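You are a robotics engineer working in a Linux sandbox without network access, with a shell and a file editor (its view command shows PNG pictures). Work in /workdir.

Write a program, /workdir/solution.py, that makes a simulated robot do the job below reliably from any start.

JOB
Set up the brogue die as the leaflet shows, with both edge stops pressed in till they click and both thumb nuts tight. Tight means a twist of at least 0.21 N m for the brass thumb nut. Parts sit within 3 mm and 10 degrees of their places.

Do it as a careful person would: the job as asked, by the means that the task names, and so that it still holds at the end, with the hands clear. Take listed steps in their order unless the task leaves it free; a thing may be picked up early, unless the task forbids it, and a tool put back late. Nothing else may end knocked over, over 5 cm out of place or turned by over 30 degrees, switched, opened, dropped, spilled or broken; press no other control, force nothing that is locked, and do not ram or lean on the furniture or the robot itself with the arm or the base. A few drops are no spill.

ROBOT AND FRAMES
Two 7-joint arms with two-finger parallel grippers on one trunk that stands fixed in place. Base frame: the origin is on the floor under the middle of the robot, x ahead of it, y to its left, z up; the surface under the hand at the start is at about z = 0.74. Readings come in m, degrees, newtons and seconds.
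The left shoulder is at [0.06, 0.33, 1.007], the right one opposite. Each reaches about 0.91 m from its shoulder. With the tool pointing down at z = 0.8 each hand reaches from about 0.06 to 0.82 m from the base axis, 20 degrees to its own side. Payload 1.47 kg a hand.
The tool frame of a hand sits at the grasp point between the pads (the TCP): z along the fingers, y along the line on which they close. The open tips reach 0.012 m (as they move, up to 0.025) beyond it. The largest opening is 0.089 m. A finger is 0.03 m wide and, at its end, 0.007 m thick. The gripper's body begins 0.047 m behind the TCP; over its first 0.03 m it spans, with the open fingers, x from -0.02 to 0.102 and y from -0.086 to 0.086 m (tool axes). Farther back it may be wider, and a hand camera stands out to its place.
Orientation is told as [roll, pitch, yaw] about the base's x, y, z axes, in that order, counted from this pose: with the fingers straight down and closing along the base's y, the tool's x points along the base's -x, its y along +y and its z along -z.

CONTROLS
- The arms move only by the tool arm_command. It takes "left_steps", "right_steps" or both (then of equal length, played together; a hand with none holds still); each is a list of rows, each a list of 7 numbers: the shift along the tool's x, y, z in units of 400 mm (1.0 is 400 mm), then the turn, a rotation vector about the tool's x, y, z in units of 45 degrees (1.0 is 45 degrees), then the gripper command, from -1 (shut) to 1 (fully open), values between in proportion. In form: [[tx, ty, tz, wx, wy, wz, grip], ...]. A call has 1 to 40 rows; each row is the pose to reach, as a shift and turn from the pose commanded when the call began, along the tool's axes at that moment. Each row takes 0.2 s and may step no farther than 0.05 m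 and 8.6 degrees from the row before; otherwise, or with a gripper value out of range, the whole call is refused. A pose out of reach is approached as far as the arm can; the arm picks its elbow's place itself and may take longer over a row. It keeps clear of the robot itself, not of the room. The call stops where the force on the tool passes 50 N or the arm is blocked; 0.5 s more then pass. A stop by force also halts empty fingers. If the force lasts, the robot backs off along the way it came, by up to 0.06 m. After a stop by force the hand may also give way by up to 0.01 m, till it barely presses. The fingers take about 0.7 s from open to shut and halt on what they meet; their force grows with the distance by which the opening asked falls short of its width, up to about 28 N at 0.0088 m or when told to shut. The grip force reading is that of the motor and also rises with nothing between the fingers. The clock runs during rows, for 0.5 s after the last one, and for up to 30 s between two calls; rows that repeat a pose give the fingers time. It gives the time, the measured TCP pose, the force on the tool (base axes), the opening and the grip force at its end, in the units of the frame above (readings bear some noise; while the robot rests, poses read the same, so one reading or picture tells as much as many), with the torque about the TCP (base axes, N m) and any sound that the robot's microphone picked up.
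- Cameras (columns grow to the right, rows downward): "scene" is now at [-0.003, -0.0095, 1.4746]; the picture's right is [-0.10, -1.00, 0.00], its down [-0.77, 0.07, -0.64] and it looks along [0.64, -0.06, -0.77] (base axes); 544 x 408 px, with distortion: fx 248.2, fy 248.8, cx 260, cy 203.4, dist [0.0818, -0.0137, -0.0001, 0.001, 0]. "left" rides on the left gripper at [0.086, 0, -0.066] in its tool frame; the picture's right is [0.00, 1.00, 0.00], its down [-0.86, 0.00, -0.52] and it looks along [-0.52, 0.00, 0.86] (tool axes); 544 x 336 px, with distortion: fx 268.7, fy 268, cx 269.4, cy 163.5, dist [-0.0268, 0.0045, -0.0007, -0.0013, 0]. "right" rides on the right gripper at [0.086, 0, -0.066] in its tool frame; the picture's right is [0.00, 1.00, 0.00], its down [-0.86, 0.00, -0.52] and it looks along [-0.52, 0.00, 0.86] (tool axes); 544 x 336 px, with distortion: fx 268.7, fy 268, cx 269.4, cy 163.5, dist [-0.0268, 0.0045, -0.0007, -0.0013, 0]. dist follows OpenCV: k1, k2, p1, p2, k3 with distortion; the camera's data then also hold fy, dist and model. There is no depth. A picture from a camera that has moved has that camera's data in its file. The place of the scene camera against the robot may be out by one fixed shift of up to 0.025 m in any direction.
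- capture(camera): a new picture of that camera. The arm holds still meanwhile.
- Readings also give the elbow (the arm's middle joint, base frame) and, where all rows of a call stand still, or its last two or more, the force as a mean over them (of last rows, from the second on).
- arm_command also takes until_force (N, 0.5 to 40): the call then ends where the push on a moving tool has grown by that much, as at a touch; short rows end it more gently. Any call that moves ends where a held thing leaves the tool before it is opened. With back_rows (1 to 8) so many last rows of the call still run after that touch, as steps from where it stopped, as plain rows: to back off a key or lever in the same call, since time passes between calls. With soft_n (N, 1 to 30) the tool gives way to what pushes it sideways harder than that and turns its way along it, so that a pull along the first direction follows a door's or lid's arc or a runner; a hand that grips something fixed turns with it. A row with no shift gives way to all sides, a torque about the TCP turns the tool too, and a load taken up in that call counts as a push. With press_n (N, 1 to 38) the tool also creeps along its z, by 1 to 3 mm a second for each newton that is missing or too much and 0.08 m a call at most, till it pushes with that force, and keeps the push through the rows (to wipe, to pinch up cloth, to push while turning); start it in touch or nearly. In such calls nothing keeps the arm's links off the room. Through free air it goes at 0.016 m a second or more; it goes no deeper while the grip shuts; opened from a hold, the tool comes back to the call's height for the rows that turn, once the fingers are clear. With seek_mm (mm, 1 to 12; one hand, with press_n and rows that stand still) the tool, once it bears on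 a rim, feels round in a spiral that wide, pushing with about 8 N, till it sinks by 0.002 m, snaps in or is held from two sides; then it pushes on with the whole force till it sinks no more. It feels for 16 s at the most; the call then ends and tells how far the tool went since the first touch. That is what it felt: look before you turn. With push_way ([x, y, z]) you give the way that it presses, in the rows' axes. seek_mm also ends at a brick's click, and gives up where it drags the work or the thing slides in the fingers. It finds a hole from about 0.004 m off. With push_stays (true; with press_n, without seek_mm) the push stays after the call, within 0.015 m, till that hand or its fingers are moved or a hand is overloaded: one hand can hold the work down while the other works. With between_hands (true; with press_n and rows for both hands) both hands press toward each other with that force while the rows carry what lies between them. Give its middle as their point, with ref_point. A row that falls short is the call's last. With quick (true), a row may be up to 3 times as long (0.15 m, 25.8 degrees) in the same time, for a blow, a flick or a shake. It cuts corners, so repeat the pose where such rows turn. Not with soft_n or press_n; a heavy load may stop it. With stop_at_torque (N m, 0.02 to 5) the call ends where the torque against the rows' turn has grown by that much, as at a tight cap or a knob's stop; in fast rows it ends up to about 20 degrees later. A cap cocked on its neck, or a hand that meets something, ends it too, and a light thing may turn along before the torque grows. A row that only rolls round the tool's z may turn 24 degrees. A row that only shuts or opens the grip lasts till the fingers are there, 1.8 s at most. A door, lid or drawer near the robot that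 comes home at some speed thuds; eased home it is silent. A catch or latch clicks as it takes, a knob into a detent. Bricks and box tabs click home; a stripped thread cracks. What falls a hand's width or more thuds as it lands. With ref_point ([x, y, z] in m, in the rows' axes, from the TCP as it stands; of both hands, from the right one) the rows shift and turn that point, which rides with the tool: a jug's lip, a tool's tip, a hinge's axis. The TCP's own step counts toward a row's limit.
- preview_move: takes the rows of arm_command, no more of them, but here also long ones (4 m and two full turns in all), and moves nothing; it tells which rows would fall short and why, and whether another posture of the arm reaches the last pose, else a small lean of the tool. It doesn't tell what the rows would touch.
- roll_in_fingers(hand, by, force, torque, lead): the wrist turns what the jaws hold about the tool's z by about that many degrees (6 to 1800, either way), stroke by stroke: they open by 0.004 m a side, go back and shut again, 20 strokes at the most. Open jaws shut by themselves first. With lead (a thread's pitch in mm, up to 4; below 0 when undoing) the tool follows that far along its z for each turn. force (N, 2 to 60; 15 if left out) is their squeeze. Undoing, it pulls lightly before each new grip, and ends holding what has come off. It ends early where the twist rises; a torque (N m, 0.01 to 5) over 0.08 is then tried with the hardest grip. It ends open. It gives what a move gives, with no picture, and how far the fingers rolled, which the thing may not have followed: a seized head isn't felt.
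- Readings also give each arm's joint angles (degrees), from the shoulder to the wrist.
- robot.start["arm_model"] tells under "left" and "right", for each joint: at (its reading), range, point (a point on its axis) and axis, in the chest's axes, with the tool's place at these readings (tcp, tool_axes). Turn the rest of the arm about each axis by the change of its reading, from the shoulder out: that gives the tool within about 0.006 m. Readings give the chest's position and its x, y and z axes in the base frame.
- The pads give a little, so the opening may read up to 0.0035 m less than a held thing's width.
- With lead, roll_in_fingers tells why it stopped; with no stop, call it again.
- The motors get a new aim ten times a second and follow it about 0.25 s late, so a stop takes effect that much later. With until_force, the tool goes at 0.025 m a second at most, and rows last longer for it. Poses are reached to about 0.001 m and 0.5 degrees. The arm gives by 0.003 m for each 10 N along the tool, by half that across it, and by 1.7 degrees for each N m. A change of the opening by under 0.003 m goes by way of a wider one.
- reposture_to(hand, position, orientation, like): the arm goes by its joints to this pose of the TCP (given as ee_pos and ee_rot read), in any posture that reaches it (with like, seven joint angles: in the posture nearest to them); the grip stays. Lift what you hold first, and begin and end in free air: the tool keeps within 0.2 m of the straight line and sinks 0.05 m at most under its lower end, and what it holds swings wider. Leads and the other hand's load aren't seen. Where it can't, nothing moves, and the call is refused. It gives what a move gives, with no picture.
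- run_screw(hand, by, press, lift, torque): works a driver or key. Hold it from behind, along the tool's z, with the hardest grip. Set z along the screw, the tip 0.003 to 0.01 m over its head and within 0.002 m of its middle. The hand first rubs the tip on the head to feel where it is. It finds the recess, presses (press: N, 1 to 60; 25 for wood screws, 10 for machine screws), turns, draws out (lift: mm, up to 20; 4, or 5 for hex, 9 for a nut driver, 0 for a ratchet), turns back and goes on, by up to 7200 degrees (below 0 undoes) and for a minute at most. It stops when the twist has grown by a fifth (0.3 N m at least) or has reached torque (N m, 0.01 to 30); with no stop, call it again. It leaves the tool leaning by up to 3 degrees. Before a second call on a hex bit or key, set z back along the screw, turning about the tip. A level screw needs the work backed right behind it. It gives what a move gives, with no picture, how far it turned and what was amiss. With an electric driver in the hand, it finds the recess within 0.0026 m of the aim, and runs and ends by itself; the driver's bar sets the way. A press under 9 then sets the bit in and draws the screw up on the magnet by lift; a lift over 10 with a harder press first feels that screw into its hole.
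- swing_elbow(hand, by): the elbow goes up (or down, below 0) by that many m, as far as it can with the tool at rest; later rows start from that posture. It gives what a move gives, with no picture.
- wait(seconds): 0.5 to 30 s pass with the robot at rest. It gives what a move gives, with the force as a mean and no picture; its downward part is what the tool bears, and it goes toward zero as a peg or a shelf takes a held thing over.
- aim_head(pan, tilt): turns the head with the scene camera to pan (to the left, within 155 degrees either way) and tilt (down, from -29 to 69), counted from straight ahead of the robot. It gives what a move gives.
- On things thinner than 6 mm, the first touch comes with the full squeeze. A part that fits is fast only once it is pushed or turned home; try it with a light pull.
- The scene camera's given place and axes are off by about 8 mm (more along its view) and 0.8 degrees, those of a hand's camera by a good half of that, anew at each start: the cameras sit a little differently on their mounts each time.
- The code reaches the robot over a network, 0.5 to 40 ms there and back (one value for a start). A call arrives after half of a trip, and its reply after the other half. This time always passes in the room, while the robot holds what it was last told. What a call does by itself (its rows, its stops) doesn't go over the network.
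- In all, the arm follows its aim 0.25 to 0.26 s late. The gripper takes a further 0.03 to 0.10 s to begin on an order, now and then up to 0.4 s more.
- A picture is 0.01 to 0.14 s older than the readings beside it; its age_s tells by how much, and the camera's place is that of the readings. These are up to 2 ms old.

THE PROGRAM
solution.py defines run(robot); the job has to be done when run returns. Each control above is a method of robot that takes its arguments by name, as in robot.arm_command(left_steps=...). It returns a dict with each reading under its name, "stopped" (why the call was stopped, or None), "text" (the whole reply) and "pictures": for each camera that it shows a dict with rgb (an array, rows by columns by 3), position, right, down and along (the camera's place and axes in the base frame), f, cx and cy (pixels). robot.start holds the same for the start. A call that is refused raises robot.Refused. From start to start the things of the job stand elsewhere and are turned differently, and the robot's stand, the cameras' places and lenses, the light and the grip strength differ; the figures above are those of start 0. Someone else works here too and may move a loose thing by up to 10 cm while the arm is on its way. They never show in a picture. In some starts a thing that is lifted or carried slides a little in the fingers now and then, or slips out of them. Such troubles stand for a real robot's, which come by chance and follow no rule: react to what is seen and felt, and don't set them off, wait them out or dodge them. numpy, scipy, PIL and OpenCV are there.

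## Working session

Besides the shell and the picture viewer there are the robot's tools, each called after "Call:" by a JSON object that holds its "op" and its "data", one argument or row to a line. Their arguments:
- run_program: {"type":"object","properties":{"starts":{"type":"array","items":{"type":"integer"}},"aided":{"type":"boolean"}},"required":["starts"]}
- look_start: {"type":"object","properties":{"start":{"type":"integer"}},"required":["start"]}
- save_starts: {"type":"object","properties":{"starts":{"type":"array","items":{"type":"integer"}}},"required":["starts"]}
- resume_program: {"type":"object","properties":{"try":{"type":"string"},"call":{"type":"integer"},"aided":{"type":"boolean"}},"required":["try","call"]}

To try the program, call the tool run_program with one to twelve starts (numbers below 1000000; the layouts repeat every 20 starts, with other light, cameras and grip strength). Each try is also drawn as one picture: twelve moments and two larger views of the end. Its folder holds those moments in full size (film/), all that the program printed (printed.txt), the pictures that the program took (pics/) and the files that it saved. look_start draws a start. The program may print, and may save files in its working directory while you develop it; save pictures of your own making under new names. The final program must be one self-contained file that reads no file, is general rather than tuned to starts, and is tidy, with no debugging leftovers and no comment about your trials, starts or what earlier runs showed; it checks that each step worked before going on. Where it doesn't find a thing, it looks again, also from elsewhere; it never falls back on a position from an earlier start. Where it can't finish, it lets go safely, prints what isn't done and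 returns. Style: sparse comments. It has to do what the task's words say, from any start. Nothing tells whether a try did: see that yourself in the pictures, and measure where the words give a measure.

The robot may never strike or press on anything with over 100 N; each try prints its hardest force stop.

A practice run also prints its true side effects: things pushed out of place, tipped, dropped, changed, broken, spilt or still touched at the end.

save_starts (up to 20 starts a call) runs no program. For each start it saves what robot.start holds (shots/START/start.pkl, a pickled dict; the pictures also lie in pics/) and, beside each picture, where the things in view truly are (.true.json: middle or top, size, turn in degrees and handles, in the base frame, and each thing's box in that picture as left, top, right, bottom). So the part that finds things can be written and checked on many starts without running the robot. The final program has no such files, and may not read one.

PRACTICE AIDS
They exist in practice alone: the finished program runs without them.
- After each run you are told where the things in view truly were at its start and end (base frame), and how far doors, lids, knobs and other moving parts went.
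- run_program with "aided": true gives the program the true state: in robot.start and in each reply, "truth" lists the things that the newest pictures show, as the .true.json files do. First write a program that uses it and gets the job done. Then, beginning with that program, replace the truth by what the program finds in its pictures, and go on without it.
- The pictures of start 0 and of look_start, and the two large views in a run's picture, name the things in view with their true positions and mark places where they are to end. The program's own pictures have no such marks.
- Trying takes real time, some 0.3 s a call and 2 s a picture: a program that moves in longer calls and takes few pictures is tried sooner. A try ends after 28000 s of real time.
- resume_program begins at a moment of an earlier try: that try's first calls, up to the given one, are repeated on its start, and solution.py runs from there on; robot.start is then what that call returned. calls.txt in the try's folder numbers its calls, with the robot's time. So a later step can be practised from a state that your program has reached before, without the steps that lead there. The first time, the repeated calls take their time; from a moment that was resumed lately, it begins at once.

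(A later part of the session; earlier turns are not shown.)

```bash
cd /workdir; cat src/b_view.py src/c_sight.py
```

```text
class View:
    """A hand camera's picture; `mount` is the camera's shift (mm) and turn (degrees) from its `place` on the hand."""

    def __init__(self, picture, hand, place, mount, opening, wood):
        self.rgb, self.hand, self.opening, self.wood = np.asarray(picture["rgb"]), hand, opening, wood
        u, _, v = np.linalg.svd(np.array([picture[k] for k in ("right", "down", "along")], float).T)
        self.given = hand.world(place), u @ v
        self.matrix = np.array([[picture["f"], 0, picture["cx"]],
                                [0, picture.get("fy", picture["f"]), picture["cy"]], [0, 0, 1.0]])
        self.dist = np.array(picture.get("dist", np.zeros(5)), float)
        self.remount(mount)

    def remount(self, mount):
        position, axes = self.given
        self.position = position + axes @ mount[:3] * MM
        self.axes = axes @ spin(mount[3:])
        return self

    def pixels(self, points):
        q = (np.asarray(points, float) - self.position) @ self.axes
        depth = np.maximum(q[..., 2], 1e-3)
        x, y = np.clip(q[..., 0] / depth, -1.7, 1.7), np.clip(q[..., 1] / depth, -1.3, 1.3)
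        k1, k2, p1, p2, k3 = self.dist
        r = x * x + y * y
        gain = 1 + r * (k1 + r * (k2 + r * k3))
        x, y = x * gain + 2 * p1 * x * y + p2 * (r + 2 * x * x), y * gain + p1 * (r + 2 * y * y) + 2 * p2 * x * y
        return np.stack([x, y], -1) * np.diag(self.matrix)[:2] + self.matrix[:2, 2]

    def rays(self, pixels):
        flat = cv2.undistortPoints(np.asarray(pixels, float).reshape(-1, 1, 2), self.matrix, self.dist)[:, 0]
        return np.c_[flat, np.ones(len(flat))] @ self.axes.T

    def on_level(self, pixels, z):
        rays = self.rays(pixels)
        return self.position + rays * (z - self.position[2]) / np.minimum(rays[:, 2:], -1e-3)

    def sees(self, points, margin=3):
        pixels = self.pixels(points)
        return np.all((pixels > margin) & (pixels < np.array(self.rgb.shape[1::-1]) - 1 - margin), -1)

    def sample(self, points, image=None):
        """Colours (or values of `image`) at a two-dimensional array of points."""
        image = self.rgb.astype(np.float32) if image is None else image
        return cv2.remap(image, self.pixels(points).astype(np.float32), None, cv2.INTER_CUBIC)


def is_blue(rgb):
    rgb = np.asarray(rgb, float)
    return (rgb[..., 2] > 1.5 * rgb[..., 0] + 8) & (rgb[..., 2] > 1.2 * rgb[..., 1])


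def find_pattern(view, pattern, z, blue):
    """Rough frame of the hole pattern in a level face that is blue, or is not."""
    grey = view.rgb.max(2).astype(np.float32)
    middle = view.on_level(view.matrix[:2, 2], z)[0]
    steps = np.arange(-400, 400) * MM
    grid = middle + np.stack(np.meshgrid(steps, steps, [0.0], indexing="ij"), -1)[:, :, 0]
    top = cv2.GaussianBlur(view.sample(grid, grey), (0, 0), 0.8)
    face = cv2.morphologyEx(top, cv2.MORPH_CLOSE, cv2.getStructuringElement(cv2.MORPH_ELLIPSE, (19, 19)))
    dark = (top < 0.72 * face) & (face > 30) & view.sees(grid)
    _, _, stats, centres = cv2.connectedComponentsWithStats(dark.astype(np.uint8))
    keep = (stats[:, 4] > 15) & (stats[:, 4] < 220) & (stats[:, 4] > 0.45 * stats[:, 2] * stats[:, 3])
    spots = middle + np.c_[centres[keep][:, ::-1] - 400, np.zeros(keep.sum())] * MM
    if len(spots) < 7:
        return None
    around = np.array([spin(UP * a)[:, 0] * 9 * MM for a in range(0, 360, 45)])
    spots = spots[is_blue(np.median(view.sample(spots[:, None] + around), 1)) == blue]
    best, best_score = None, 6.0
    for a, b in permutations(spots, 2):
        if abs(np.linalg.norm(b - a) - 44 * MM) > 3 * MM:
            continue
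        for y in (-44, 0, 44):
            frame = Frame((a + b) / 2 - unit(b - a) * y * MM, spin(UP * (bearing(b - a) - 90)))
            gaps = np.linalg.norm(frame.world(pattern[:, :3])[:, None] - spots, axis=2).min(1)
            score = np.maximum(0, 1 - (gaps / (5 * MM)) ** 2).sum() + 0.01 * frame.axes[0, 0]
            if score > best_score:
                best, best_score = frame, score
    return best


def hole_centre(view, grey, centre, radius, reach):
    """The middle of the level round hole near `centre`, from its rim; None where it is not seen whole."""
    angles = np.linspace(0, 2 * np.pi, 32, endpoint=False)
    spokes = np.c_[np.cos(angles), np.sin(angles), np.zeros(32)]
    design = np.c_[spokes[:, :2], np.ones(32)]
    for span in (min(reach + MM, radius - 0.5 * MM), 1.5 * MM):
        radii = np.arange(radius - span, radius + span, 0.1 * MM)
        points = centre + spokes[:, None] * radii[None, :, None]
        if not view.sees(points).all():
            return None
        profile = view.sample(points, grey)
        rise = np.gradient(cv2.GaussianBlur(profile, (15, 1), 2.5), axis=1)
        rim, good = radii[rise.argmax(1)], rise.max(1) > 0.25 * np.median(rise.max(1))
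        for _ in range(4):
            if good.sum() < 20:
                return None
            fit = np.linalg.lstsq(design[good], rim[good], rcond=None)[0]
            miss = np.abs(design @ fit - rim)
            good &= miss < max(0.3 * MM, 2.5 * np.median(miss))
        centre = centre + [fit[0], fit[1], 0]
    clear = np.median(profile[:, 0]) < 0.8 * np.median(profile[:, -1])
    if clear and (miss < 0.5 * MM).sum() >= 24 and abs(fit[2] - radius) < 0.7 * MM:
        return centre
    return None


def measure_holes(view, frame, pattern, reach=1.5 * MM):
    """Pattern points that are seen as open holes, and their pixels."""
    grey = view.rgb.max(2).astype(np.float32)
    found = [(hole[:3], hole_centre(view, grey, frame.world(hole[:3]), hole[3], reach)) for hole in pattern]
    found = [(point, view.pixels(centre)) for point, centre in found if centre is not None]
    return np.array([p for p, _ in found]).reshape(-1, 3), np.array([q for _, q in found]).reshape(-1, 2)


def solve_mount(views, frames, patterns):
    """The camera's mount error, and the frames of the patterns that it saw from several poses."""
    mount, count = np.zeros(6), len(frames)

    def unpack(v):
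        shifts = v[6:6 + 4 * count].reshape(-1, 4)
        return v[:6], [f.moved(s[:3], UP * s[3]) for f, s in zip(frames, shifts)], v[6 + 4 * count:].reshape(-1, 3)

    def misses(v, sightings):
        mount, placed, jitter = unpack(v)
        parts = [v[:3] / 40, v[3:6] / 8, v[6:6 + 4 * count] / 1000, jitter.ravel() / 2]
        for i, k, points, pixels in sightings:
            parts.append((views[i].remount(mount).pixels(placed[k].world(points) + jitter[i] * MM) - pixels).ravel())
        return np.concatenate(parts)

    v, placed = np.zeros(6 + 4 * count + 3 * len(views)), frames
    for rough in (True, False, False):
        sightings = []
        for i, view in enumerate(views):
            for k, (pattern, blue) in enumerate(patterns):
                guess = placed[k]
                if rough:
                    guess = find_pattern(view, pattern, guess.origin[2], blue)
                    if guess is None or np.linalg.norm(guess.origin - placed[k].origin) > 18 * MM:
                        continue
                    guess = Frame(guess.origin, placed[k].axes).moved([0, 0, 0], UP * wrap(guess.yaw - placed[k].yaw, 180))
                points, pixels = measure_holes(view.remount(mount), guess, pattern, 2 * MM if rough else MM)
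                if len(points) >= 3:
                    sightings.append((i, k, points, pixels))
        if len({s[0] for s in sightings}) < 3:
            return None
        fit = least_squares(misses, v, args=(sightings,), loss="soft_l1", f_scale=0.25)
        v = fit.x
        mount, placed, jitter = unpack(v)
    dbg("mount", np.round(v[:6], 2), [(np.round(f.origin * 1e3, 2), round(f.yaw, 2)) for f in placed], "med", round(np.median(np.abs(fit.fun)), 3), sum(len(s[2]) for s in sightings), "jit", np.abs(jitter).max().round(2))
    return (mount, placed) if np.median(np.abs(fit.fun)) < 0.4 else None


def tip_reach(opening):
    """How far the finger tips stand beyond the TCP, mm."""
    return np.interp(opening / MM, [30, 56, 75, 89], [24.3, 21.6, 17.5, 12])


def wood_colour(views, die):
    """The board's colour in this camera, against which all colours are judged."""
    points = die.world(np.array([[(x, y, BOARD) for y in range(-100, 101, 5)] for x in (-70, -60, -50, 70, 80)]) * MM)
    return np.median(np.concatenate([view.sample(points)[view.sees(points)] for view in views]), 0)


def disc(size):
    return cv2.getStructuringElement(cv2.MORPH_ELLIPSE, (size, size))


def likeness(view, colour):
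    """How much each pixel looks like that colour, from 0 to 1. Steel only stands out from what is round it."""
    rgb = cv2.GaussianBlur(view.rgb.astype(np.float32), (0, 0), 0.6)
    logs = np.log((rgb + 4) / (view.wood + 4))
    green, blue = logs[..., 1] - logs[..., 0], logs[..., 2] - logs[..., 0]
    bright = np.log((rgb.max(2) + 4) / (view.wood.max() + 4))
    gold = ramp(2.3 * green - blue, 0.15, 0.45) * ramp(-blue, 0.15, 0.45)
    red = ramp(-green, 0.3, 0.7) * ramp(blue - green, -0.5, -0.2)
    plain = (1 - gold) * (1 - red) * ramp(blue, 1.5, 1.1)
    if colour == "black":
        return plain * np.maximum(ramp(-bright, 0.25, 0.6) * ramp(blue, 0.15, 0.4), ramp(-bright, 1.0, 1.4))
    if colour == "steel":
        ground = np.log((cv2.medianBlur(rgb.max(2).astype(np.uint8), 35) + 4.0) / (view.wood.max() + 4))
        return cv2.morphologyEx(plain * ramp(np.abs(bright - ground), 0.07, 0.25), cv2.MORPH_CLOSE, disc(5))
    return gold if colour == "gold" else red


def outline(kind, middles, axes, eye, sunk):
    """Silhouette points of the kind at many poses, their outward normals and the length that each stands for."""
    knots, radii = np.array(kind.profile, float).T * MM
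    radii = radii * (1.08 if kind.flats else 1)
    step = (kind.length - sunk) / 10
    heights = sunk + step * (np.arange(20) // 2 + 0.5)
    axes, sight = axes[:, None], unit(middles - eye)[:, None]
    side = unit(np.cross(axes + 1e-6, sight))
    sides = side * np.resize([1, -1], (20, 1))
    flanks = sides * np.interp(heights, knots, radii)[:, None] + axes * heights[:, None]

    turn = np.radians(np.arange(15, 360, 30))[:, None]
    facing = (axes * sight).sum(-1, keepdims=True)
    ways = np.abs(facing) * side * np.cos(turn) + np.cross(sight, side) * np.sin(turn)
    along = (unit(ways) * axes).sum(-1, keepdims=True)
    knots = np.maximum(knots, sunk)
    rim = (along * knots + np.sqrt(1.000001 - along ** 2) * radii).argmax(-1)
    spokes = side * np.cos(turn) + np.sign(facing) * np.cross(axes, side) * np.sin(turn)
    ends = spokes * radii[rim, None] + axes * knots[rim, None]

    points = np.concatenate([flanks, ends], 1) + middles[:, None] - axes * kind.length / 2
    lengths = np.c_[np.sqrt(1.000001 - facing[:, 0] ** 2) * np.full(20, step),
                    np.linalg.norm(ways, axis=-1) * radii[rim] * np.pi / 6]
    normals = np.concatenate([sides, unit(ways)], 1)
    return points - normals * kind.fringe * MM, normals, lengths


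def climb(rate, start, spread, rounds=10):
    """Cross-entropy search for the best-rated vector near `start`."""
    random, spread = np.random.default_rng(0), np.array(spread, float)
    for _ in range(rounds):
        trials = start + random.normal(size=(100, len(start))) * spread
        trials[0] = start
        elite = trials[np.argsort(rate(trials))[-10:]]
        start, spread = elite.mean(0), 0.3 * spread + 0.7 * elite.std(0)
    return start, rate(start[None])[0]


class Relief:
    """Heights in mm over the bench, in cells of 1 mm in the die's frame."""
    CORNER, SIZE = np.array([-450, -750]), np.array([800, 1300])

    def __init__(self, die):
        self.die, self.heights = die, np.full(self.SIZE, BENCH, np.float32)

    def cells(self, points):
        local = self.die.local(points) / MM
        return np.clip(np.rint(local[..., :2] - self.CORNER).astype(np.int32), 0, self.SIZE - 1), local[..., 2]

    def add(self, points):
        """Raises the cells under a convex body to its top."""
        cells, z = self.cells(np.reshape(points, (-1, 3)))
        low, high = cells.min(0), cells.max(0) + 1
        mask = cv2.fillConvexPoly(np.zeros(high - low, np.uint8), cv2.convexHull((cells - low)[:, ::-1].copy()), 1)
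        patch = self.heights[low[0]:high[0], low[1]:high[1]]
        patch[mask > 0] = np.maximum(patch[mask > 0], z.max())

    def widened(self, mm):
        wide = Relief(self.die)
        wide.heights = (cv2.dilate if mm > 0 else cv2.erode)(self.heights, disc(2 * abs(mm) + 1))
        return wide

    def gaps(self, points):
        """How far the points are above it, mm."""
        cells, z = self.cells(points)
        return z - self.heights[cells[..., 0], cells[..., 1]]

    def hit(self, view, pixels, lift):
        """Where the pixels' rays come down to `lift` over it."""
        points = np.stack([view.on_level(pixels, self.die.at(0, 0, z)[2] + lift) for z in range(36, BENCH - 3, -2)])
        return points[(self.gaps(points) * MM <= lift + 0.1 * MM).argmax(0), np.arange(len(pixels))]


class Scene:
    """The die's frame, the fixed things round it, and the parts as last seen."""

    def __init__(self, die):
        self.die, self.parts = die, []

    def of(self, kind, *states):
        return [part for part in self.parts if part.kind is kind and (not states or part.state in states)]

    def occupant(self, hole, without=None):
        return any(part is not without and part.state != "loose" and part.kind.store and
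                   apart(part.frame.origin, self.die.at(*hole)) < 3 * MM for part in self.parts)

    def free_seats(self, kind):
        taken = [part.frame.origin for part in self.of(kind, "seated")]
        return [seat for seat in kind.seats if all(apart(point, self.die.at(*seat)) > 3 * MM for point in taken)]

    def home(self, kind, seat):
        return self.die.within(*seat, kind.home, kind.headings[0] if kind.flats else 0)

    def box(self, x0, x1, y0, y1, top, bottom=BENCH):
        corners = (x0, y0), (x1, y0), (x1, y1), (x0, y1)
        return self.die.world(np.array([[(*corner, z) for corner in corners] for z in (bottom, top)]) * MM)

    def bodies(self, without):
        """The studs and the parts, as convex pieces."""
        for x, y in STUDS:
            yield self.box(x - 4, x + 4, y - 4, y + 4, STUD_TOP, 0)
        for part in self.parts:
            if part is not without and part.kind is not PLATE:
                rings = part.rings()
                yield from zip(rings, rings[1:])

    def ground(self, without=None):
        """What a part can lie on."""
        relief = Relief(self.die)
        for block in BLOCKS.values():
            relief.add(self.box(*block))
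        for plate in self.of(PLATE):
            if plate is not without:
                relief.add(plate.rings())
        return relief

    def obstacles(self, without=None):
        relief = self.ground(without)
        for body in self.bodies(without):
            relief.add(body)
        foot = max([LEAFLET_X] + [self.die.local(part.middle)[0] / MM + 24 for part in self.parts])
        for x in range(0, 100, 4):
            relief.add(self.box(foot + x, 350, -330, 330, BENCH + 3.7 * (x + 4)))
        return relief

    def clear_pixels(self, view, kind, without):
        """The pixels that neither the fingers nor something known take up."""
        mask = np.ones(view.rgb.shape[:2], np.uint8)

        def cover(points):
            points = np.reshape(points, (-1, 3))
            if view.sees(points, -40).any():
                cv2.fillConvexPoly(mask, cv2.convexHull(np.rint(view.pixels(points)).astype(np.int32)), 0)

        y, z = view.opening / 2, tip_reach(view.opening) * MM
        for sign in (1, -1):
            cover(view.hand.world(list(product((-16 * MM, 16 * MM), (sign * (y - MM), sign * (y + 9 * MM)),
                                               (z - 42 * MM, z + MM)))))
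            cover(view.hand.world(list(product((-16 * MM, 16 * MM), (sign * y, sign * (y + 34 * MM)),
                                               (-50 * MM, z - 28 * MM)))))
        for body in self.bodies(without):
            cover(body)
        # Side faces are dark or bear labels.
        blocks = [self.box(*BLOCKS["die"], BOARD)]
        if kind.colour in ("steel", "black"):
            blocks += [self.box(*BLOCKS[name], BOARD) for name in ("rack", "holder")] + [self.box(*BLOCKS["board"])]
            blocks += [plate.rings() for plate in self.of(PLATE)]
        for block in blocks:
            for a, b in zip(block.swapaxes(0, 1), np.roll(block.swapaxes(0, 1), -1, 0)):
                if np.cross(b[0] - a[0], UP) @ (view.position - a[0]) > 0:
                    posts = np.linspace(a, b, 9)
                    for piece in zip(posts, posts[1:]):
                        cover(piece)
        return cv2.erode(mask, disc(3))


class Finder:
    """Fits the silhouette of one kind of part to some pictures. `without` is the known part that may be the one."""

    def __init__(self, scene, kind, views, without=None):
        self.scene, self.kind, self.views = scene, kind, views
        self.ground = scene.ground(without).widened(-2)
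        self.maps = [np.dstack([likeness(view, kind.colour), scene.clear_pixels(view, kind, without),
                                cv2.GaussianBlur(np.log(view.rgb[..., ::2] + 12.0), (0, 0), 0.6)]).astype(np.float32)
                     for view in views]

    def rate(self, poses, sunk=0.0, offsets=(0.8, 2.0)):
        """Likeness just inside the silhouette less that just outside; poses are rows of middle and axis."""
        total, seen, whole = 0, 0, 0
        for view, image in zip(self.views, self.maps):
            points, normals, lengths = outline(self.kind, poses[:, :3], unit(poses[:, 3:]), view.position, sunk)
            for offset in offsets:
                inner, outer = (view.sample(points + normals * side * offset * MM, image) for side in (-1, 1))
                weights = lengths * np.clip(inner[..., 1] * outer[..., 1], 0, 1)
                contrast = inner[..., 0] - outer[..., 0]
                if self.kind.colour in ("steel", "black") and offset < 1:
                    tangents = np.cross(unit(points - view.position), normals) * offset * MM
                    across = np.linalg.norm((inner - outer)[..., 2:], axis=-1)
                    along = np.linalg.norm((view.sample(points + tangents, image)
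                                            - view.sample(points - tangents, image))[..., 2:], axis=-1)
                    contrast = 1.3 * (across - along) / (across + along + 0.1)
                total += (weights * contrast).sum(1)
                seen, whole = seen + weights.sum(1), whole + lengths.sum(1)
        return total / np.maximum(seen, 0.65 * whole)

    def score(self, part):
        sunk = max(0, -self.ground.gaps(part.frame.origin)) * MM if part.tilt < 10 else 0
        return self.rate(np.r_[part.middle, part.frame.axes[:, 2]][None], sunk, (1.5, 2.5))[0]

    def resting(self, poses):
        """The poses, raised or lowered till they touch what is under them."""
        heights = np.unique(np.r_[np.array(self.kind.profile)[:, 0], np.arange(0, self.kind.length / MM, 4)])
        axes = unit(poses[:, 3:])
        side = unit(np.cross(axes + [1e-6, 0, 0], UP))
        spokes = np.stack([side, -side, np.cross(axes, side), np.cross(side, axes)], 1)[:, :, None]
        points = (poses[:, None, None, :3] + axes[:, None, None] * (heights[:, None] * MM - self.kind.length / 2)
                  + spokes * self.kind.width(heights)[:, None] / 2)
        return np.c_[poses[:, :3] - UP * self.ground.gaps(points).min((1, 2))[:, None] * MM, axes]

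    def guesses(self, near, radius):
        """Standing and lying poses behind the pixels of the part's colour."""
        lying = [spin(UP * a)[:, 0] for a in range(0, 180 if self.kind is SPRING else 360, 15)]
        poses = [np.zeros((0, 6))]
        for view, image in zip(self.views, self.maps):
            cores = cv2.blur(image[..., 0] * image[..., 1], (3, 3)) > 0.6
            pixels = np.argwhere(cores[::3, ::3])[:, ::-1] * 3.0
            for axes, lift in ((lying, self.kind.thickness / 2), ([UP, -UP][:1 + (self.kind is NUT)], self.kind.length / 2)):
                middles = self.ground.hit(view, pixels, lift) if len(pixels) else np.zeros((0, 3))
                x, y, _ = self.scene.die.local(middles).T / MM
                keep = (apart(middles, near) < radius) & (x < 215) & (y > -420) & (y < 400)
                poses += [np.c_[middles[keep], np.tile(axis, (keep.sum(), 1))] for axis in axes]
        return np.concatenate(poses)

    def find(self, near, radius):
        """The parts within `radius` of `near`, the best fit first. A slanting one takes two pictures to tell."""
        poses = self.guesses(near, radius)
        if not len(poses):
            return []
        scores = np.concatenate([self.rate(some, offsets=(2.5,)) for some in np.array_split(poses, len(poses) // 3000 + 1)])
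        fits = []

        def refine(start, spread, rounds, doubt=0.0):
            pose, score = climb(lambda p: self.rate(self.resting(p)), start, [2 * MM, 2 * MM, 0, *spread], rounds)
            overturned = self.kind is NUT and unit(pose[3:])[2] < 0.3
            fits.append((self.resting(pose[None])[0], score - doubt - 2 * SLANT_DOUBT * overturned))

        while scores.max() > 0.15 and len(fits) < 20:
            start = poses[scores.argmax()]
            scores[(np.linalg.norm(poses[:, :3] - start[:3], axis=1) < 9 * MM) & (poses[:, 3:] @ start[3:] > 0.8)] = 0
            refine(start, np.array([0.12, 0.12, 0]) * (start[5] == 0), 7)
        for start, _ in sorted(fits, key=lambda fit: -fit[1])[:3 * (len(self.views) > 1)]:
            for way in (1, -1):
                refine(start * [1, 1, 1, way, way, way], [0.3, 0.3, 0.3], 16, SLANT_DOUBT)
        parts = []
        for pose, score in sorted(fits, key=lambda fit: -fit[1]):
            if all(apart(pose[:3], part.middle) > 16 * MM for part in parts):
                parts.append(Part.along(self.kind, pose[:3], unit(pose[3:]), score))
        return parts


def find_plate(views, die):
    """The stripper plate, from its holes."""
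    for top, first in product((-4, -14, -28, 8, 22, PLATE_TOP, 46), views):
        frame = find_pattern(first, PLATE_PATTERN, die.at(0, 0, top)[2], True)
        for _ in range(3 if frame else 0):
            sightings = [(view, *measure_holes(view, frame, PLATE_PATTERN, 2.5 * MM)) for view in views]
            if sum(len(points) for _, points, _ in sightings) < 6:
                break
            fit = least_squares(lambda v: np.concatenate(
                [(view.pixels(frame.moved(v[:3], v[3:]).world(points)) - pixels).ravel()
                 for view, points, pixels in sightings] + [v[3:5] / 8]), np.zeros(6), loss="soft_l1", f_scale=0.3)
            frame = frame.moved(fit.x[:3], fit.x[3:])
        else:
            if frame and np.median(np.abs(fit.fun)) < 0.4:
                return [Part(PLATE, frame.within(0, 0, -PLATE.length / MM, 90), score=1)]
    return []


def plate_score(view, plate):
    """How well the blue in the picture ends at the far edge of the plate's top."""
    side = -np.sign(plate.frame.local(view.position)[1])
    inner, outer = (is_blue(view.sample(plate.frame.world(
        np.array([[(x, side * y, 8) for x in range(-100, 101, 5)]]) * MM))).mean() for y in (26, 30))
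    return inner - outer
```

```bash
cd /workdir; cat src/d_arm.py src/e_plan.py
```

```text
@lru_cache(maxsize=None)
def hand_points(opening):
    """Points that fill the fingers, and the rest of the hand, in the tool frame."""
    def fill(boxes, step):
        points = np.concatenate([list(product(*[np.linspace(a, b, int(np.ceil((b - a) / step)) + 1) for a, b in box]))
                                 for box in boxes])
        return np.r_[points, points * [1, -1, 1]] * MM

    y, z = opening / MM / 2, tip_reach(opening)
    fingers = [((-PAD_HALF, PAD_HALF), (y, y + 6.5), (z - 38, z)), ((-8, 8), (y + 6.5, y + 12.5), (z - 38, z - 7))]
    rest = [((-8, 8), (y + 6, y + 22), (-47, z - 30)), ((-8, 8), (y + 6, 55 + y / 2), (-47, -30)),
            ((-20, 20), (0, 60 + y / 2), (-77, -47)), ((20, 102), (0, 20), (-87, -47)),
            ((-42, 42), (0, 30), (-287, -77)), ((-25, 25), (30, 55), (-287, -77))]
    return fill(fingers, 3.5), fill(rest, 12)


class Arm:
    """One arm, moved in the base frame. `aim` is the pose last commanded, from which rows count."""

    def __init__(self, robot, side):
        self.robot, self.side, self.reading = robot, side, robot.start
        self.sign = 1 if side == "left" else -1
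        chest = np.array(robot.start["chest axes"]).T
        self.shoulder = robot.start["chest position"] + chest @ robot.start["arm_model"][side]["point"][0]
        self.rest = Frame(self.shoulder + [0.34, self.sign * 0.08, 0.06], tool(0))
        self.camera = self.pose.local(robot.start["pictures"][side]["position"])
        self.mount, self.wood = np.zeros(6), None
        self.aim, self.opening = self.pose, OPEN
        self.load = None  # the held part's foot in the tool frame
        self.clicked = False

    @property
    def pose(self):
        angles = Rotation.from_euler("xyz", self.reading[self.side + "_ee_rot"], degrees=True)
        return Frame(self.reading[self.side + "_ee_pos"], angles.as_matrix() @ np.diag([-1.0, 1.0, -1.0]))

    @property
    def width(self):
        return self.reading[self.side + "_grip_width"]

    @property
    def twist(self):
        return self.reading[self.side + "_ft_torque"][2]

    @property
    def stopped(self):
        return self.reading["stopped"] or ""

    def facing(self, point):
        return bearing(point - self.shoulder)

    def stretch(self, pose):
        """Distance from the shoulder to the wrist's middle at this pose."""
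        along = pose.axes[:, 2]
        offset = pose.origin - 0.247 * along - self.shoulder
        return np.hypot(offset @ along, np.linalg.norm(offset - (offset @ along) * along) - 0.076)

    def strain(self, pose):
        """How awkward the pose is for this arm; infinite where it is out of reach."""
        stretch, turn = self.stretch(pose), abs(wrap(heading_of(pose.axes) - self.facing(pose.origin)))
        across = -self.sign * pose.origin[1]
        if not 0.25 < stretch < 0.634 or turn > 150 or across > 0.29:
            return np.inf
        return 25 * ramp(stretch, 0.58, 0.634) + 15 * ramp(stretch, 0.38, 0.25) + 30 * ramp(across, 0, 0.29) + turn / 10

    def rows(self, poses):
        """The poses as rows that count from the aim."""
        grip = 2 * self.opening / OPEN - 1
        return {self.side + "_steps": np.array([[*self.aim.local(pose.origin) / 0.4,
                                                 *angle(self.aim.axes, pose.axes) / 45, grip] for pose in poses]).tolist()}

    def play(self, poses, **options):
        """Runs through the poses; False if the arm was stopped or fell short."""
        for first in range(0, len(poses), 40):
            start, chunk = self.aim, poses[first:first + 40]
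            self.reading = self.robot.arm_command(**self.rows(chunk), **options)
            self.aim = chunk[-1]
            trace(self, len(chunk), options)
            self.clicked |= bool(re.search(r"heard.*(snap|click)", self.reading["text"]))
            short = "out of reach" in self.reading["text"]
            if "row's line" in self.stopped:
                way = unit(self.aim.origin - start.origin)
                self.aim = Frame(start.origin + way * (way @ (self.pose.origin - start.origin)), self.aim.axes)
            elif self.stopped or short or "seek_mm" in options:
                self.aim = self.pose
            if self.load is not None and (self.width < 2.5 * MM or "left the tool" in self.stopped):
                raise Mishap("it slipped out of the fingers")
            if self.stopped or short:
                return False
        return True

    def line(self, start, goal, step=45, turn_step=8):
        """Poses from start to goal that turn the way round which the last joint allows."""
        begin, end = (self.facing(p.origin) + wrap(heading_of(p.axes) - self.facing(p.origin)) for p in (start, goal))
        rest = angle(start.axes, spin(UP * (begin - end)) @ goal.axes)
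        turn = np.linalg.norm(start.axes @ rest + UP * (end - begin))
        count = int(max(np.linalg.norm(goal.origin - start.origin) / (step * MM), turn / turn_step)) + 1
        return [Frame(start.origin + (goal.origin - start.origin) * t,
                      spin(UP * (end - begin) * t) @ start.axes @ spin(rest * t))
                for t in np.arange(1, count + 1) / count]

    def move(self, goal, step=45):
        """Goes straight to the goal and comes to rest there."""
        return self.play(self.line(self.aim, goal, step) + [goal] * 2)

    def lower(self, mm, force=8):
        """Goes straight down; False if it touched something."""
        return self.play(self.line(self.aim, self.aim.raised(-mm), 4), until_force=force)

    def overhead(self, pose, load):
        """The pose, high enough for the hand and its load to pass over everything on the bench."""
        drop = max(32 * MM, 0 if load is None else np.linalg.norm(load) + 3 * MM)
        high = pose.raised(max(0, CRUISE_Z + drop - pose.origin[2]) / MM)
        inward = unit((self.shoulder - pose.origin) * [1, 1, 0])
        return high.moved(inward * np.clip(self.stretch(high) - 0.63, 0, 0.02) / MM)

    def miss(self, goal):
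        """How far the load's foot, or else the TCP, is from where it would be at the goal, mm."""
        point = np.zeros(3) if self.load is None else self.load
        return np.linalg.norm(self.pose.world(point) - goal.world(point)) / MM

    def settle(self, goal, tolerance, slant=1.0):
        """Takes out what the arm fell short of the goal."""
        if np.linalg.norm(angle(self.pose.axes, goal.axes)) > slant:
            self.aim = self.pose
        elif self.miss(goal) > tolerance:
            point = np.zeros(3) if self.load is None else self.load
            self.aim = Frame(self.pose.world(point) - self.aim.axes @ point, self.aim.axes)
        else:
            return
        self.move(goal)

    def travel(self, goal):
        """Goes up, across and down to the goal."""
        for _ in range(3):
            up, over = self.overhead(self.aim, self.load), self.overhead(goal, self.load)
            poses = []
            for start, end, step in ((self.aim, up, 20), (up, over, 45), (over, goal, 20)):
                if np.linalg.norm(end.origin - start.origin) > 0.1 * MM or not np.allclose(start.axes, end.axes):
                    poses += self.line(start, end, step) + [end]
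            if self.play(poses + [goal] * 2) and self.miss(goal) < 8:
                return
            self.aim = self.pose
        raise Mishap("the arm did not get there")

    def can_follow(self, waypoints):
        poses = [pose for a, b in zip([self.aim] + waypoints, waypoints) for pose in self.line(a, b, 200, 50)]
        try:
            return "every row is in reach" in self.robot.preview_move(**self.rows(poses))["text"]
        except self.robot.Refused:
            return True

    def grip(self, opening):
        self.opening = min(opening, OPEN)
        self.play([self.aim] * 2)

    def release(self, opening):
        """Lets go and draws the fingers straight up."""
        self.load = None
        self.grip(opening)
        self.move(self.aim.raised(32), 8)

    def seek(self, mm):
        """Feels round for the hole or stud under the load; True if the load came to be held by it."""
        self.play([self.aim] * 2, press_n=8, seek_mm=mm, push_way=(-UP @ self.aim.axes).tolist())
        return "held from two sides" in self.stopped

    def roll(self, degrees):
        """Runs a nut down its thread; True once it has taken the full twist."""
        self.reading = self.robot.roll_in_fingers(hand=self.side, by=degrees, torque=TWIST, lead=PITCH)
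        self.aim, self.opening = self.pose, self.width
        trace(self, 0, {})
        return "rose to the torque" in self.stopped

    def look(self, name=""):
        picture = self.robot.capture(camera=self.side)["pictures"][self.side]
        keep(self, name, picture)
        return View(picture, self.pose, self.camera, self.mount, self.width, self.wood)

    def look_from(self, pose, name=""):
        self.opening = OPEN
        self.travel(pose)
        return self.look(name)

    def park(self):
        if np.linalg.norm(self.aim.origin - self.rest.origin) > 20 * MM:
            self.travel(self.rest)

    def unfold(self):
        """Takes the posture in which the elbow stays up and the last joint is mid-range."""
        self.move(Frame(self.shoulder + [0.42, 0, 0.04], self.aim.axes))
        front = Frame(self.shoulder + [0.39, 0, 0.02], tool(0))
        self.reading = self.robot.reposture_to(hand=self.side, position=front.origin.tolist(),
                                               orientation=[0.0, 0.0, 180.0], like=[0, 5, 0, 110, 0, 70, 0])
        self.aim = front
        self.move(self.rest)


@dataclass
class Plan:
    arm: Arm
    part: Part
    spun: Frame      # the part's frame, turned about its axis to face the hand
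    target: Frame    # that frame where the part first meets its new place
    hold: Frame      # the hand in that frame
    width: float
    opening: float
    depth: float
    purpose: str     # "seat", "store" or "lay"


def hold_on(down, lean, anchor, bite, width):
    """The hand in a part's frame, the pads' lowest corner `bite` past the anchor in the direction `down`."""
    axes = tool(0, lean)
    sine, _, cosine = down @ axes
    if cosine < 0.3:
        return None
    inset = min(bite / max(2 * abs(sine), 1e-6), PAD_HALF)
    pad = np.sign(sine) * (PAD_HALF - inset), 0, tip_reach(width) - (bite - inset * abs(sine)) / cosine
    return Frame((UP * anchor - axes @ pad) * MM, axes)


class Planner:
    """Chooses the arm and the grip with which a part gets to its seat, or else to a place from which it can."""

    def __init__(self, scene, arms, part):
        self.scene, self.arms, self.part, self.kind = scene, arms, part, part.kind
        self.relief = scene.obstacles(part)
        self.tight, self.roomy, self.wide = (self.relief.widened(mm) for mm in (1, 5, 8))

    def crowding(self, pose, *openings):
        cost = 0
        for opening in openings:
            fingers, rest = (pose.world(points) for points in hand_points(round(opening, 4)))
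            if self.wide.gaps(rest).min() < 3 or self.tight.gaps(fingers).min() < 0.3:
                return np.inf
            cost = max(cost, 15 * (self.roomy.gaps(fingers).min() < 0))
        return cost

    def holds(self, seating):
        """Ways of gripping as cost, width and hold, with the turned part frames that each can be used in."""
        part, kind = self.part, self.kind
        if part.stands or part.tilt > 170:
            groups = [[part.frame.within(0, 0, 0, turn) for turn in range(0, 360, kind.flats or 15)]]
        else:
            groups = [[part.frame.within(0, 0, 0, turn)] for turn in (0, 180)]
        for frames in groups:
            down = -UP @ frames[0].axes
            slant = np.degrees(np.arctan2(down[0], -down[2]))
            lying = abs(down[0]) > abs(down[2]) and kind is not PLATE
            down = np.sign(down) * ([1, 0, 0] if lying else UP)
            if seating:
                leans = [(4 * rank, lean) for rank, lean in enumerate(kind.leans)]
            else:
                leans = [(abs(lean - 10) / 10, slant + lean) for lean in (-30, -20, -14, 0, 15, 30, 45, 60, 70)]
            if lying or part.tilt > 90:
                deepest = min(kind.thickness / MM / 2 - 0.6, kind.bite)
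                anchors = [(abs(shift), kind.anchors[1] + shift) for shift in ((0, -6, -12) if kind.store else (0,))]
            else:
                deepest, anchors = kind.bite, [(0, kind.anchors[0])]
            for (lean_cost, lean), (anchor_cost, anchor), share in product(leans, anchors, (1, 0.75, 0.5)):
                hold = hold_on(down, lean, anchor, deepest * share, kind.width(anchor))
                if hold:
                    yield lean_cost + anchor_cost + 80 * (1 - share), kind.width(anchor), hold, frames

    def choose(self, targets, depth, purpose):
        """The cheapest plan to one of the targets that the arm can follow."""
        options = []
        for cost, width, hold, frames in self.holds(purpose == "seat"):
            openings = (10, 6) if self.kind.store else (14, 7)
            for arm in self.arms:
                picks = [(arm.strain(frame * hold) + 12 * rank, width + gap * MM, frame)
                         for frame in frames for rank, gap in enumerate(openings)]
                pick = cheapest(picks, lambda opening, frame: self.crowding(frame * hold, opening, width))
                if pick is None:
                    continue
                places = [(arm.strain(target * hold) + 20 * apart(target.origin, self.part.middle), target)
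                          for target in targets]
                # The seats of punches and stops leave less room than the margins ask for.
                limit = np.inf if purpose != "seat" else 15 if self.kind.store else 100
                place = cheapest(places, lambda target: min(limit, self.crowding(
                    (target * hold).raised(-depth), width, width + release_gap(self.kind))))
                if place:
                    options.append((cost + pick[0] + place[0],
                                    Plan(arm, self.part, pick[2], place[1], hold, width, pick[1], depth, purpose)))
        for cost, plan in sorted(options, key=lambda option: option[0])[:12]:
            arm, pick, place = plan.arm, plan.spun * plan.hold, plan.target * plan.hold
            over = [arm.overhead(pose, plan.hold.origin) for pose in (pick, place)]
            fine = arm.can_follow([over[0], pick, over[0], over[1], place.raised(-depth)])
            dbg("plan", purpose, arm.side, "cost %.0f" % cost, _hl(pick), "->", _hl(place), np.round(self.scene.die.local(plan.target.origin) / MM), "open %.1f" % (plan.opening / MM), len(options), fine)
            if fine:
                return plan
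        return None

    def free_spots(self):
        """Level places with nothing near."""
        high, low = self.relief.widened(35), self.relief.widened(-22)
        for x, y in product((-250, -210, -140, -90), range(-320, 321, 80)):
            point = self.scene.die.at(x, y, 0)
            if high.gaps(point) == low.gaps(point):
                yield x, y, -low.gaps(point)

    def plan(self, seat):
        die, kind = self.scene.die, self.kind
        if self.part.stands:
            plan = self.choose([die.within(*seat, kind.entry, turn) for turn in kind.headings], kind.depth, "seat")
            if plan:
                return plan
        spots = list(self.free_spots())
        turns = range(-90, 91, 90 if kind.flats else 30)
        if kind.store:
            holes = [hole for hole in kind.store if not self.scene.occupant(hole, self.part)]
            plan = self.choose([die.within(*hole, BOARD + kind.socket, turn) for hole in holes for turn in turns],
                               5, "store")
        else:
            plan = self.choose([die.within(*spot, turn) for spot in spots for turn in turns], 0, "lay")
        if plan or kind is PLATE:
            return plan
        lying = [Frame([0, 0, kind.thickness / 2], spin([0, slant, 0])) * Frame(-UP * kind.length / 2, np.eye(3))
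                 for slant in (90, -90)]
        return self.choose([die.within(*spot, turn) * pose for spot in spots if spot[0] < -200
                            for turn in (-70, 70) for pose in lying], 0, "lay")


def cheapest(options, extra):
    """The option (cost, ...) that is cheapest with its extra cost, which is only worked out where it can matter."""
    best = None
    for cost, *rest in sorted(options, key=lambda option: option[0]):
        if cost >= (best[0] if best else np.inf):
            break
        cost += extra(*rest)
        if cost < (best[0] if best else np.inf):
            best = cost, *rest
    return best


def release_gap(kind):
    return (3.5 if kind.store else 7) * MM
```

```bash
cd /workdir; cat src/z_dbg.py src/f_job.py src/z_end.py
```

```text
import pickle, time
_n = [0]
_calls = [0]
_truth = [None]
_job = [None]
_log = open("log.txt", "w", buffering=1)
def lprint(*a): _log.write(" ".join(map(str, a)) + "\n")
def dbg(*a):
    lprint("  #", *a)
def _f(v, k=1): return ",".join("%.1f" % (x * k) for x in v)
def _p(part):
    D = _job[0].scene.die
    return "%s[%s tilt%.0f dir%.0f s%.2f %s]" % (part.kind.name.split()[0], _f(D.local(part.middle), 1e3), part.tilt, bearing(part.frame.axes[:, 2]), part.score, part.state)
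def _hl(pose):
    return "h%.0f l%.0f" % (wrap(heading_of(pose.axes)), np.degrees(np.arctan2(pose.axes[2, 0], -pose.axes[2, 2])))
def trace(arm, n, options):
    r, s = arm.reading, arm.side
    extra = [l.replace("the force on the tool changed by as much as was asked; the commanded pose now lies on the row's line, as far along as the tool got", "touch").replace("; the commanded pose is now the measured one", " =").replace(" hand)", ")") for l in r["text"].split("\n") if not l.startswith(("left_", "right_", "time_s", "chest", "head", "left joints allow", "right joints allow"))]
    lprint("   ", _calls[0], s[0], n, "t%.0f" % r["time_s"], "p", _f(arm.pose.origin, 1e3), _hl(arm.pose), "e", _f(arm.pose.origin - arm.aim.origin, 1e3), "a%.1f" % np.linalg.norm(angle(arm.pose.axes, arm.aim.axes)),
          "F", _f(r[s + "_wrist_force"]), "T%.2f" % arm.twist, "w%.1f/%.1f" % (arm.width * 1e3, arm.opening * 1e3), " ".join("%s=%s" % (k[:5], v) for k, v in (options or {}).items() if k != "push_way"), extra or "")
def keep(arm, name, picture):
    _n[0] += 1
    lprint("    pic %03d" % _n[0], name)
    j = _job[0]
    die = j.scene and j.scene.die
    d = dict(truth=_truth[0], side=arm.side, mount=arm.mount, pose=(arm.pose.origin, arm.pose.axes), width=arm.width, camera=arm.camera, wood=arm.wood,
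             die=die and (die.origin, die.axes), parts=[(p.kind.name, p.frame.origin, p.frame.axes, p.state) for p in (j.scene.parts if j.scene else [])])
    d["picture"] = dict(picture, rgb=cv2.imencode(".png", picture["rgb"])[1])
    pickle.dump(d, open("v%03d_%s.pkl" % (_n[0], name), "wb"))
class Counted:
    def __init__(s, r): s._r = r; s.start = r.start; s.Refused = r.Refused
    def __getattr__(s, k):
        f = getattr(s._r, k)
        def g(**kw):
            r = f(**kw); _calls[0] += 1
            if k == "capture": _truth[0] = r.get("truth")
            return r
        return g

_print = print
def print(*a):
    _print(*a); lprint("PRINT", *a)
def _twist(arm):
    arm.grip(0)
    for k in range(3):
        arm.play([Frame(arm.aim.origin, arm.aim.axes @ spin(UP * a * 0.3)) for a in range(1, 15)], stop_at_torque=0.25)
        if arm.stopped: break
class Job:
    def __init__(self, robot):
        self.arms = [Arm(robot, "left"), Arm(robot, "right")]
        self.scene = None
        self.done = []

    def use(self, arm):
        for other in self.arms:
            if other is not arm:
                other.park()
        return arm

    def nearer(self, point):
        return self.use(min(self.arms, key=lambda arm: apart(arm.shoulder, point)))

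    def calibrate(self, arm):
        """Finds the die, and from several views of its holes the true place of the arm's camera."""
        self.use(arm)
        for x, y, z in ((0.5, -0.04, 1.0), (0.52, 0.1 * arm.sign, 1.02), (0.52, -0.16 * arm.sign, 1.02),
                        (0.42, 0, 1.02), (0.6, 0, 0.98), (0.5, 0.28 * arm.sign, 1.02)):
            views = [arm.look_from(Frame([x, y, z], tool(0, 32)), "survey")]
            die = find_pattern(views[0], DIE_PATTERN, BENCH_Z - BENCH * MM, False)
            if die is None:
                continue
            plate = find_pattern(views[0], PLATE_PATTERN, die.origin[2] - 4 * MM, True)
            facing = arm.facing(die.origin)
            for x, y, z, turn, lean in ((-30, 0, 100, 25, 40), (-40, 10, 100, -35, 35), (-110, 0, 100, -80, 10),
                                        (-130, 30, 100, 0, 10), (-110, 30, 100, 75, 15), (-110, 40, 100, 140, 0)):
                views.append(arm.look_from(Frame(die.at(x, arm.sign * y, z), tool(facing + arm.sign * turn, lean)), "cal"))
            solved = solve_mount(views, [die, plate][:1 + bool(plate)], [(DIE_PATTERN, False), (PLATE_PATTERN, True)][:1 + bool(plate)])
            if solved:
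                arm.mount, (die, *_) = solved
                arm.wood = wood_colour(views, die)
                return die
        raise Failed("the die was not found")

    def lookouts(self, near):
        """Pictures that cover the bench between them, those nearest to `near` first."""
        places = [self.scene.die.at(x, y, 0) for x in (10, -150) for y in (250, 80, -90, -260)]
        for place in sorted(places, key=lambda point: apart(point, near)):
            yield self.nearer(place).look_from(Frame(place + [-0.07, 0, 0.21], tool(0, 35)), "scan")

    def survey(self):
        """Notes what stands in the rack and the holder, and where the loose parts lie."""
        scene, die = self.scene, self.scene.die
        views = list(self.lookouts(die.at(0, 1000)))
        scene.parts += find_plate(sorted(views, key=lambda view: apart(view.position, die.at(-120, 0)))[:2], die)
        for kind in (SMALL, LARGE, DIAMOND, STOP):
            finders = [Finder(scene, kind, [view]) for view in views]
            for hole in kind.store:
                part = Part(kind, die.within(*hole, BOARD), "stored")
                part.score = max(finder.score(part) for finder in finders)
                dbg("stored", _p(part))
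                if part.score > SEEN / 2:
                    scene.parts.append(part)
        for kind in (SPRING, NUT):
            found = [part for view in views for part in Finder(scene, kind, [view]).find(die.origin, 1)]
            for part in sorted(found, key=lambda part: -part.score):
                known = scene.of(kind)
                if all(apart(part.middle, other.middle) > 20 * MM for other in known):
                    dbg("survey", _p(part))
                    if part.score > SEEN and len(known) < len(kind.seats):
                        scene.parts.append(part)

    def examine(self, kind, near, without):
        """The part at or close to `near`, measured in two close pictures."""
        for _ in range(2):
            arm = self.nearer(near)
            facing = arm.facing(near)
            views = []
            for side in (-1, 1):
                pose = Frame([*near[:2], max(near[2] + 0.1, CRUISE_Z + 0.04)], tool(facing, 35))
                pose = pose.moved(spin(UP * facing) @ [-55, side * 55, 0])
                pose = pose.moved(unit(pose.axes[:, 2] * [1, 1, 0]) * min(0, 0.61 - arm.stretch(pose)) / MM)
                views.append(arm.look_from(pose, "near"))
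            found = (find_plate(views, self.scene.die) if kind is PLATE
                     else Finder(self.scene, kind, views, without).find(near, 0.13))
            dbg("examine", *[_p(p) for p in found[:3]])
            found = [part for part in found if part.score > max(SEEN, found[0].score - 0.2)]
            if not found:
                return None
            part = min(found, key=lambda part: apart(part.middle, near))
            if apart(part.middle, near) < 35 * MM:
                break
            near = part.middle
        return part

    def search(self, kind, last):
        """Looks for a part where one was `last` known to be, and then all over the bench."""
        near = last.middle if last else self.scene.die.origin
        part = last and self.examine(kind, near, last)
        tried = []
        for view in () if part else self.lookouts(near):
            guesses = (find_plate([view], self.scene.die) if kind is PLATE
                       else Finder(self.scene, kind, [view], last).find(near, 1))
            dbg("search", *[_p(p) for p in guesses[:3]])
            for guess in guesses[:2]:
                if guess.score > 0.8 * SEEN and all(apart(guess.middle, point) > 25 * MM for point in tried):
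                    tried.append(guess.middle)
                    part = self.examine(kind, guess.middle, last)
                    if part:
                        return part
        return part

    def locate(self, kind, last):
        """Replaces what was known of a loose part by what is seen now."""
        scene = self.scene
        part = self.search(kind, last)
        if last:
            scene.parts.remove(last)
        if part is None:
            raise Failed(f"a {kind.name} was not found")
        scene.parts.append(part)
        if part.tilt < 15:
            for hole in kind.store:
                if apart(part.middle, scene.die.at(*hole)) < 3 * MM:
                    part.frame, part.state = scene.die.within(*hole, BOARD), "stored"
            for seat in scene.free_seats(kind) if kind is not PLATE else ():
                if apart(part.middle, scene.die.at(*seat)) < 3 * MM:
                    part.frame, part.state = scene.home(kind, seat), "loose" if kind is STOP else "seated"
        return part

    def sees(self, view, part):
        score = plate_score(view, part) if part.kind is PLATE else Finder(self.scene, part.kind, [view], part).score(part)
        dbg("sees", _p(part), "%.2f" % score)
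        return score > SEEN / 2

    def take(self, plan):
        arm, part, pose = self.use(plan.arm), plan.part, plan.spun * plan.hold
        arm.opening = plan.opening
        arm.travel(pose.raised(35))
        arm.settle(pose.raised(35), 1.0)
        if part.state == "loose" and part.kind is not PLATE and not self.sees(arm.look("hover"), part):
            raise Mishap("it is no longer where it was")
        part.state = "loose"
        if not arm.lower(35) and arm.pose.origin[2] > pose.origin[2] + 2.5 * MM:
            raise Mishap("something is in the fingers' way")
        foot = arm.pose.local(plan.spun.origin) * [1, 0, 1]
        arm.grip(0)
        if not max(3 * MM, plan.width - 4.5 * MM) < arm.width < plan.width + 2.5 * MM:
            arm.release(plan.opening)
            raise Mishap("the fingers did not shut on it")
        arm.load = foot

    def insert(self, plan, entry):
        """Leads the held part into its hole or onto its stud; True if it went in."""
        arm, kind = plan.arm, plan.part.kind

        def sunk():
            return (entry.origin[2] - arm.pose.origin[2]) / MM

        arm.clicked = False
        arm.settle(entry.raised(25), 1.5, 0.4 if kind is PLATE else 1.0)
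        if arm.lower(22):
            arm.settle(entry.raised(3), 0.6)
            arm.lower(3 + plan.depth + (3 if kind is PLATE else 0))
        needed = plan.depth - 3 if kind is PLATE else 0.6 * plan.depth
        for reach in (4, 7):
            if sunk() > needed:
                return True
            if arm.seek(reach) and kind is not PLATE or arm.clicked or sunk() > needed:
                return True
            arm.move(Frame([*entry.origin[:2], arm.aim.origin[2] + 4 * MM], entry.axes), 8)
            arm.lower(4 + plan.depth - sunk())
        return sunk() > needed

    @staticmethod
    def press_home(arm):
        """Presses an edge stop till it clicks; where no click is heard, a light pull tells."""
        for force in (18, 26, 34):
            if not arm.clicked:
                arm.lower(10, force)
        return arm.clicked or not arm.lower(-5, 4)

    def put(self, plan):
        arm, part = plan.arm, plan.part
        axes = plan.target.axes @ plan.hold.axes
        entry = Frame(plan.target.origin - axes @ arm.load, axes)
        arm.travel(entry.raised(25))
        if plan.purpose == "lay":
            arm.lower(30, 4)
        elif not self.insert(plan, entry):
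            raise Mishap("it did not go in")
        elif plan.purpose == "seat" and part.kind is STOP and not self.press_home(arm):
            raise Mishap("it did not click")
        part.frame = plan.target
        arm.release(plan.width + release_gap(part.kind))

    def recover(self, plan):
        """Puts back what is still held; what fell is noted as lying under the hand."""
        arm, part = plan.arm, plan.part
        part.state = "loose"
        if arm.load is not None:
            try:
                if arm.width > 2.5 * MM:
                    arm.travel((plan.spun * plan.hold).raised(25))
                    arm.lower(25, 4)
            except Mishap:
                pass
            x, y, _ = self.scene.die.local(arm.pose.world(arm.load)) / MM
            part.frame = self.scene.die.within(x, y, BOARD)
            arm.release(plan.opening)

    def carry(self, plan, seat):
        """Carries out the plan, and looks whether a part that was to be seated is."""
        part, die = plan.part, self.scene.die
        self.take(plan)
        self.put(plan)
        if plan.purpose == "seat":
            part.frame = self.scene.home(part.kind, seat)
            pose = Frame(die.at(seat[0] - 110, seat[1], 75 + max(0, part.kind.home)), tool(die.yaw, 55))
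            if not self.sees(plan.arm.look_from(pose, "check"), part):
                raise Mishap("it is not in its place")
            part.state = "seated"

    def install(self, kind):
        """Fills all seats of the kind."""
        scene = self.scene
        for _ in range(len(kind.seats) + SPARE_TRIES):
            seats = scene.free_seats(kind)
            if not seats:
                return
            loose, stored = scene.of(kind, "loose"), scene.of(kind, "stored")
            if loose or not stored:
                part = self.locate(kind, min(loose, key=lambda part: part.middle[1], default=None))
            else:
                part = stored[0]
            if part.state == "seated":
                continue
            dbg("PART", _p(part), seats[0])
            plan = Planner(scene, self.arms, part).plan(seats[0])
            if plan is None:
                raise Failed(f"a {kind.name} lies where it cannot be gripped")
            try:
                self.carry(plan, seats[0])
            except Mishap as mishap:
                print(f"{kind.name}: {mishap}; looking again")
                self.recover(plan)
        if scene.free_seats(kind):
            raise Failed(f"a {kind.name} could not be put in its place")

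    def tighten(self, nut):
        """Runs the nut down with the hand upright over it; True if it took the full twist at the plate."""
        die, arm = self.scene.die, self.nearer(nut.middle)
        rise = 4 + tip_reach(NUT.thickness)
        pose = Frame(nut.frame.origin, tool(arm.facing(nut.middle))).raised(rise)
        lowest = die.at(0, 0, PLATE_TOP + rise - 2)[2]
        arm.opening = NUT.thickness + 10 * MM
        arm.travel(pose.raised(20))
        arm.settle(pose.raised(20), 0.7)
        tight = False
        if arm.lower(20):
            for _ in range(6):
                tight = arm.roll(720)
                if tight or "shut on nothing" in arm.stopped:
                    break
                arm.move(Frame([*pose.origin[:2], max(arm.aim.origin[2], lowest)], pose.axes))
        if tight:
            _twist(arm)
        arm.release(NUT.thickness + 10 * MM)
        x, y, _ = die.local(nut.middle) / MM
        nut.frame = die.within(x, y, PLATE_TOP)
        view = arm.look_from(Frame(die.at(x - 110, y, 110), tool(die.yaw, 55)), "tight")
        return self.sees(view, nut) and tight

    def tighten_nuts(self):
        """Both in turn, and the first once more as the second may have eased it."""
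        for _ in range(3):
            self.install(NUT)
            first, second = self.scene.of(NUT, "seated")
            for nut in (first, second, first):
                if not self.tighten(nut):
                    nut.state = "loose"
                    break
            else:
                return
        raise Failed("a thumb nut did not come tight")

    def work(self):
        for arm in self.arms:
            arm.unfold()
        right, left = (self.calibrate(arm) for arm in reversed(self.arms))
        self.scene = Scene(left.moved((right.origin - left.origin) / MM / 2, UP * wrap(right.yaw - left.yaw) / 2))
        self.survey()
        for kind in LEAFLET_ORDER:
            self.install(kind)
            self.done.append(kind)
        self.tighten_nuts()


SEEN = 0.45


def run(robot):
    robot = Counted(robot)
    job = _job[0] = Job(robot)
    try:
        job.work()
        print("The die is set up: punches in, edge stops clicked, plate on its springs, thumb nuts tight.")
    except (Failed, Mishap, robot.Refused) as trouble:
        left = [kind.name for kind in LEAFLET_ORDER if kind not in job.done] + ["tightening the thumb nuts"]
        print(f"Stopped: {trouble}. Not done: {', '.join(left)}.")
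    for arm in job.arms:
        arm.opening = OPEN
        arm.park()


_run = run
def run(robot):
    import traceback
    try:
        _run(robot)
    except Exception as e:
        lprint(traceback.format_exc()); _print("CRASH", repr(e)[:200])
```

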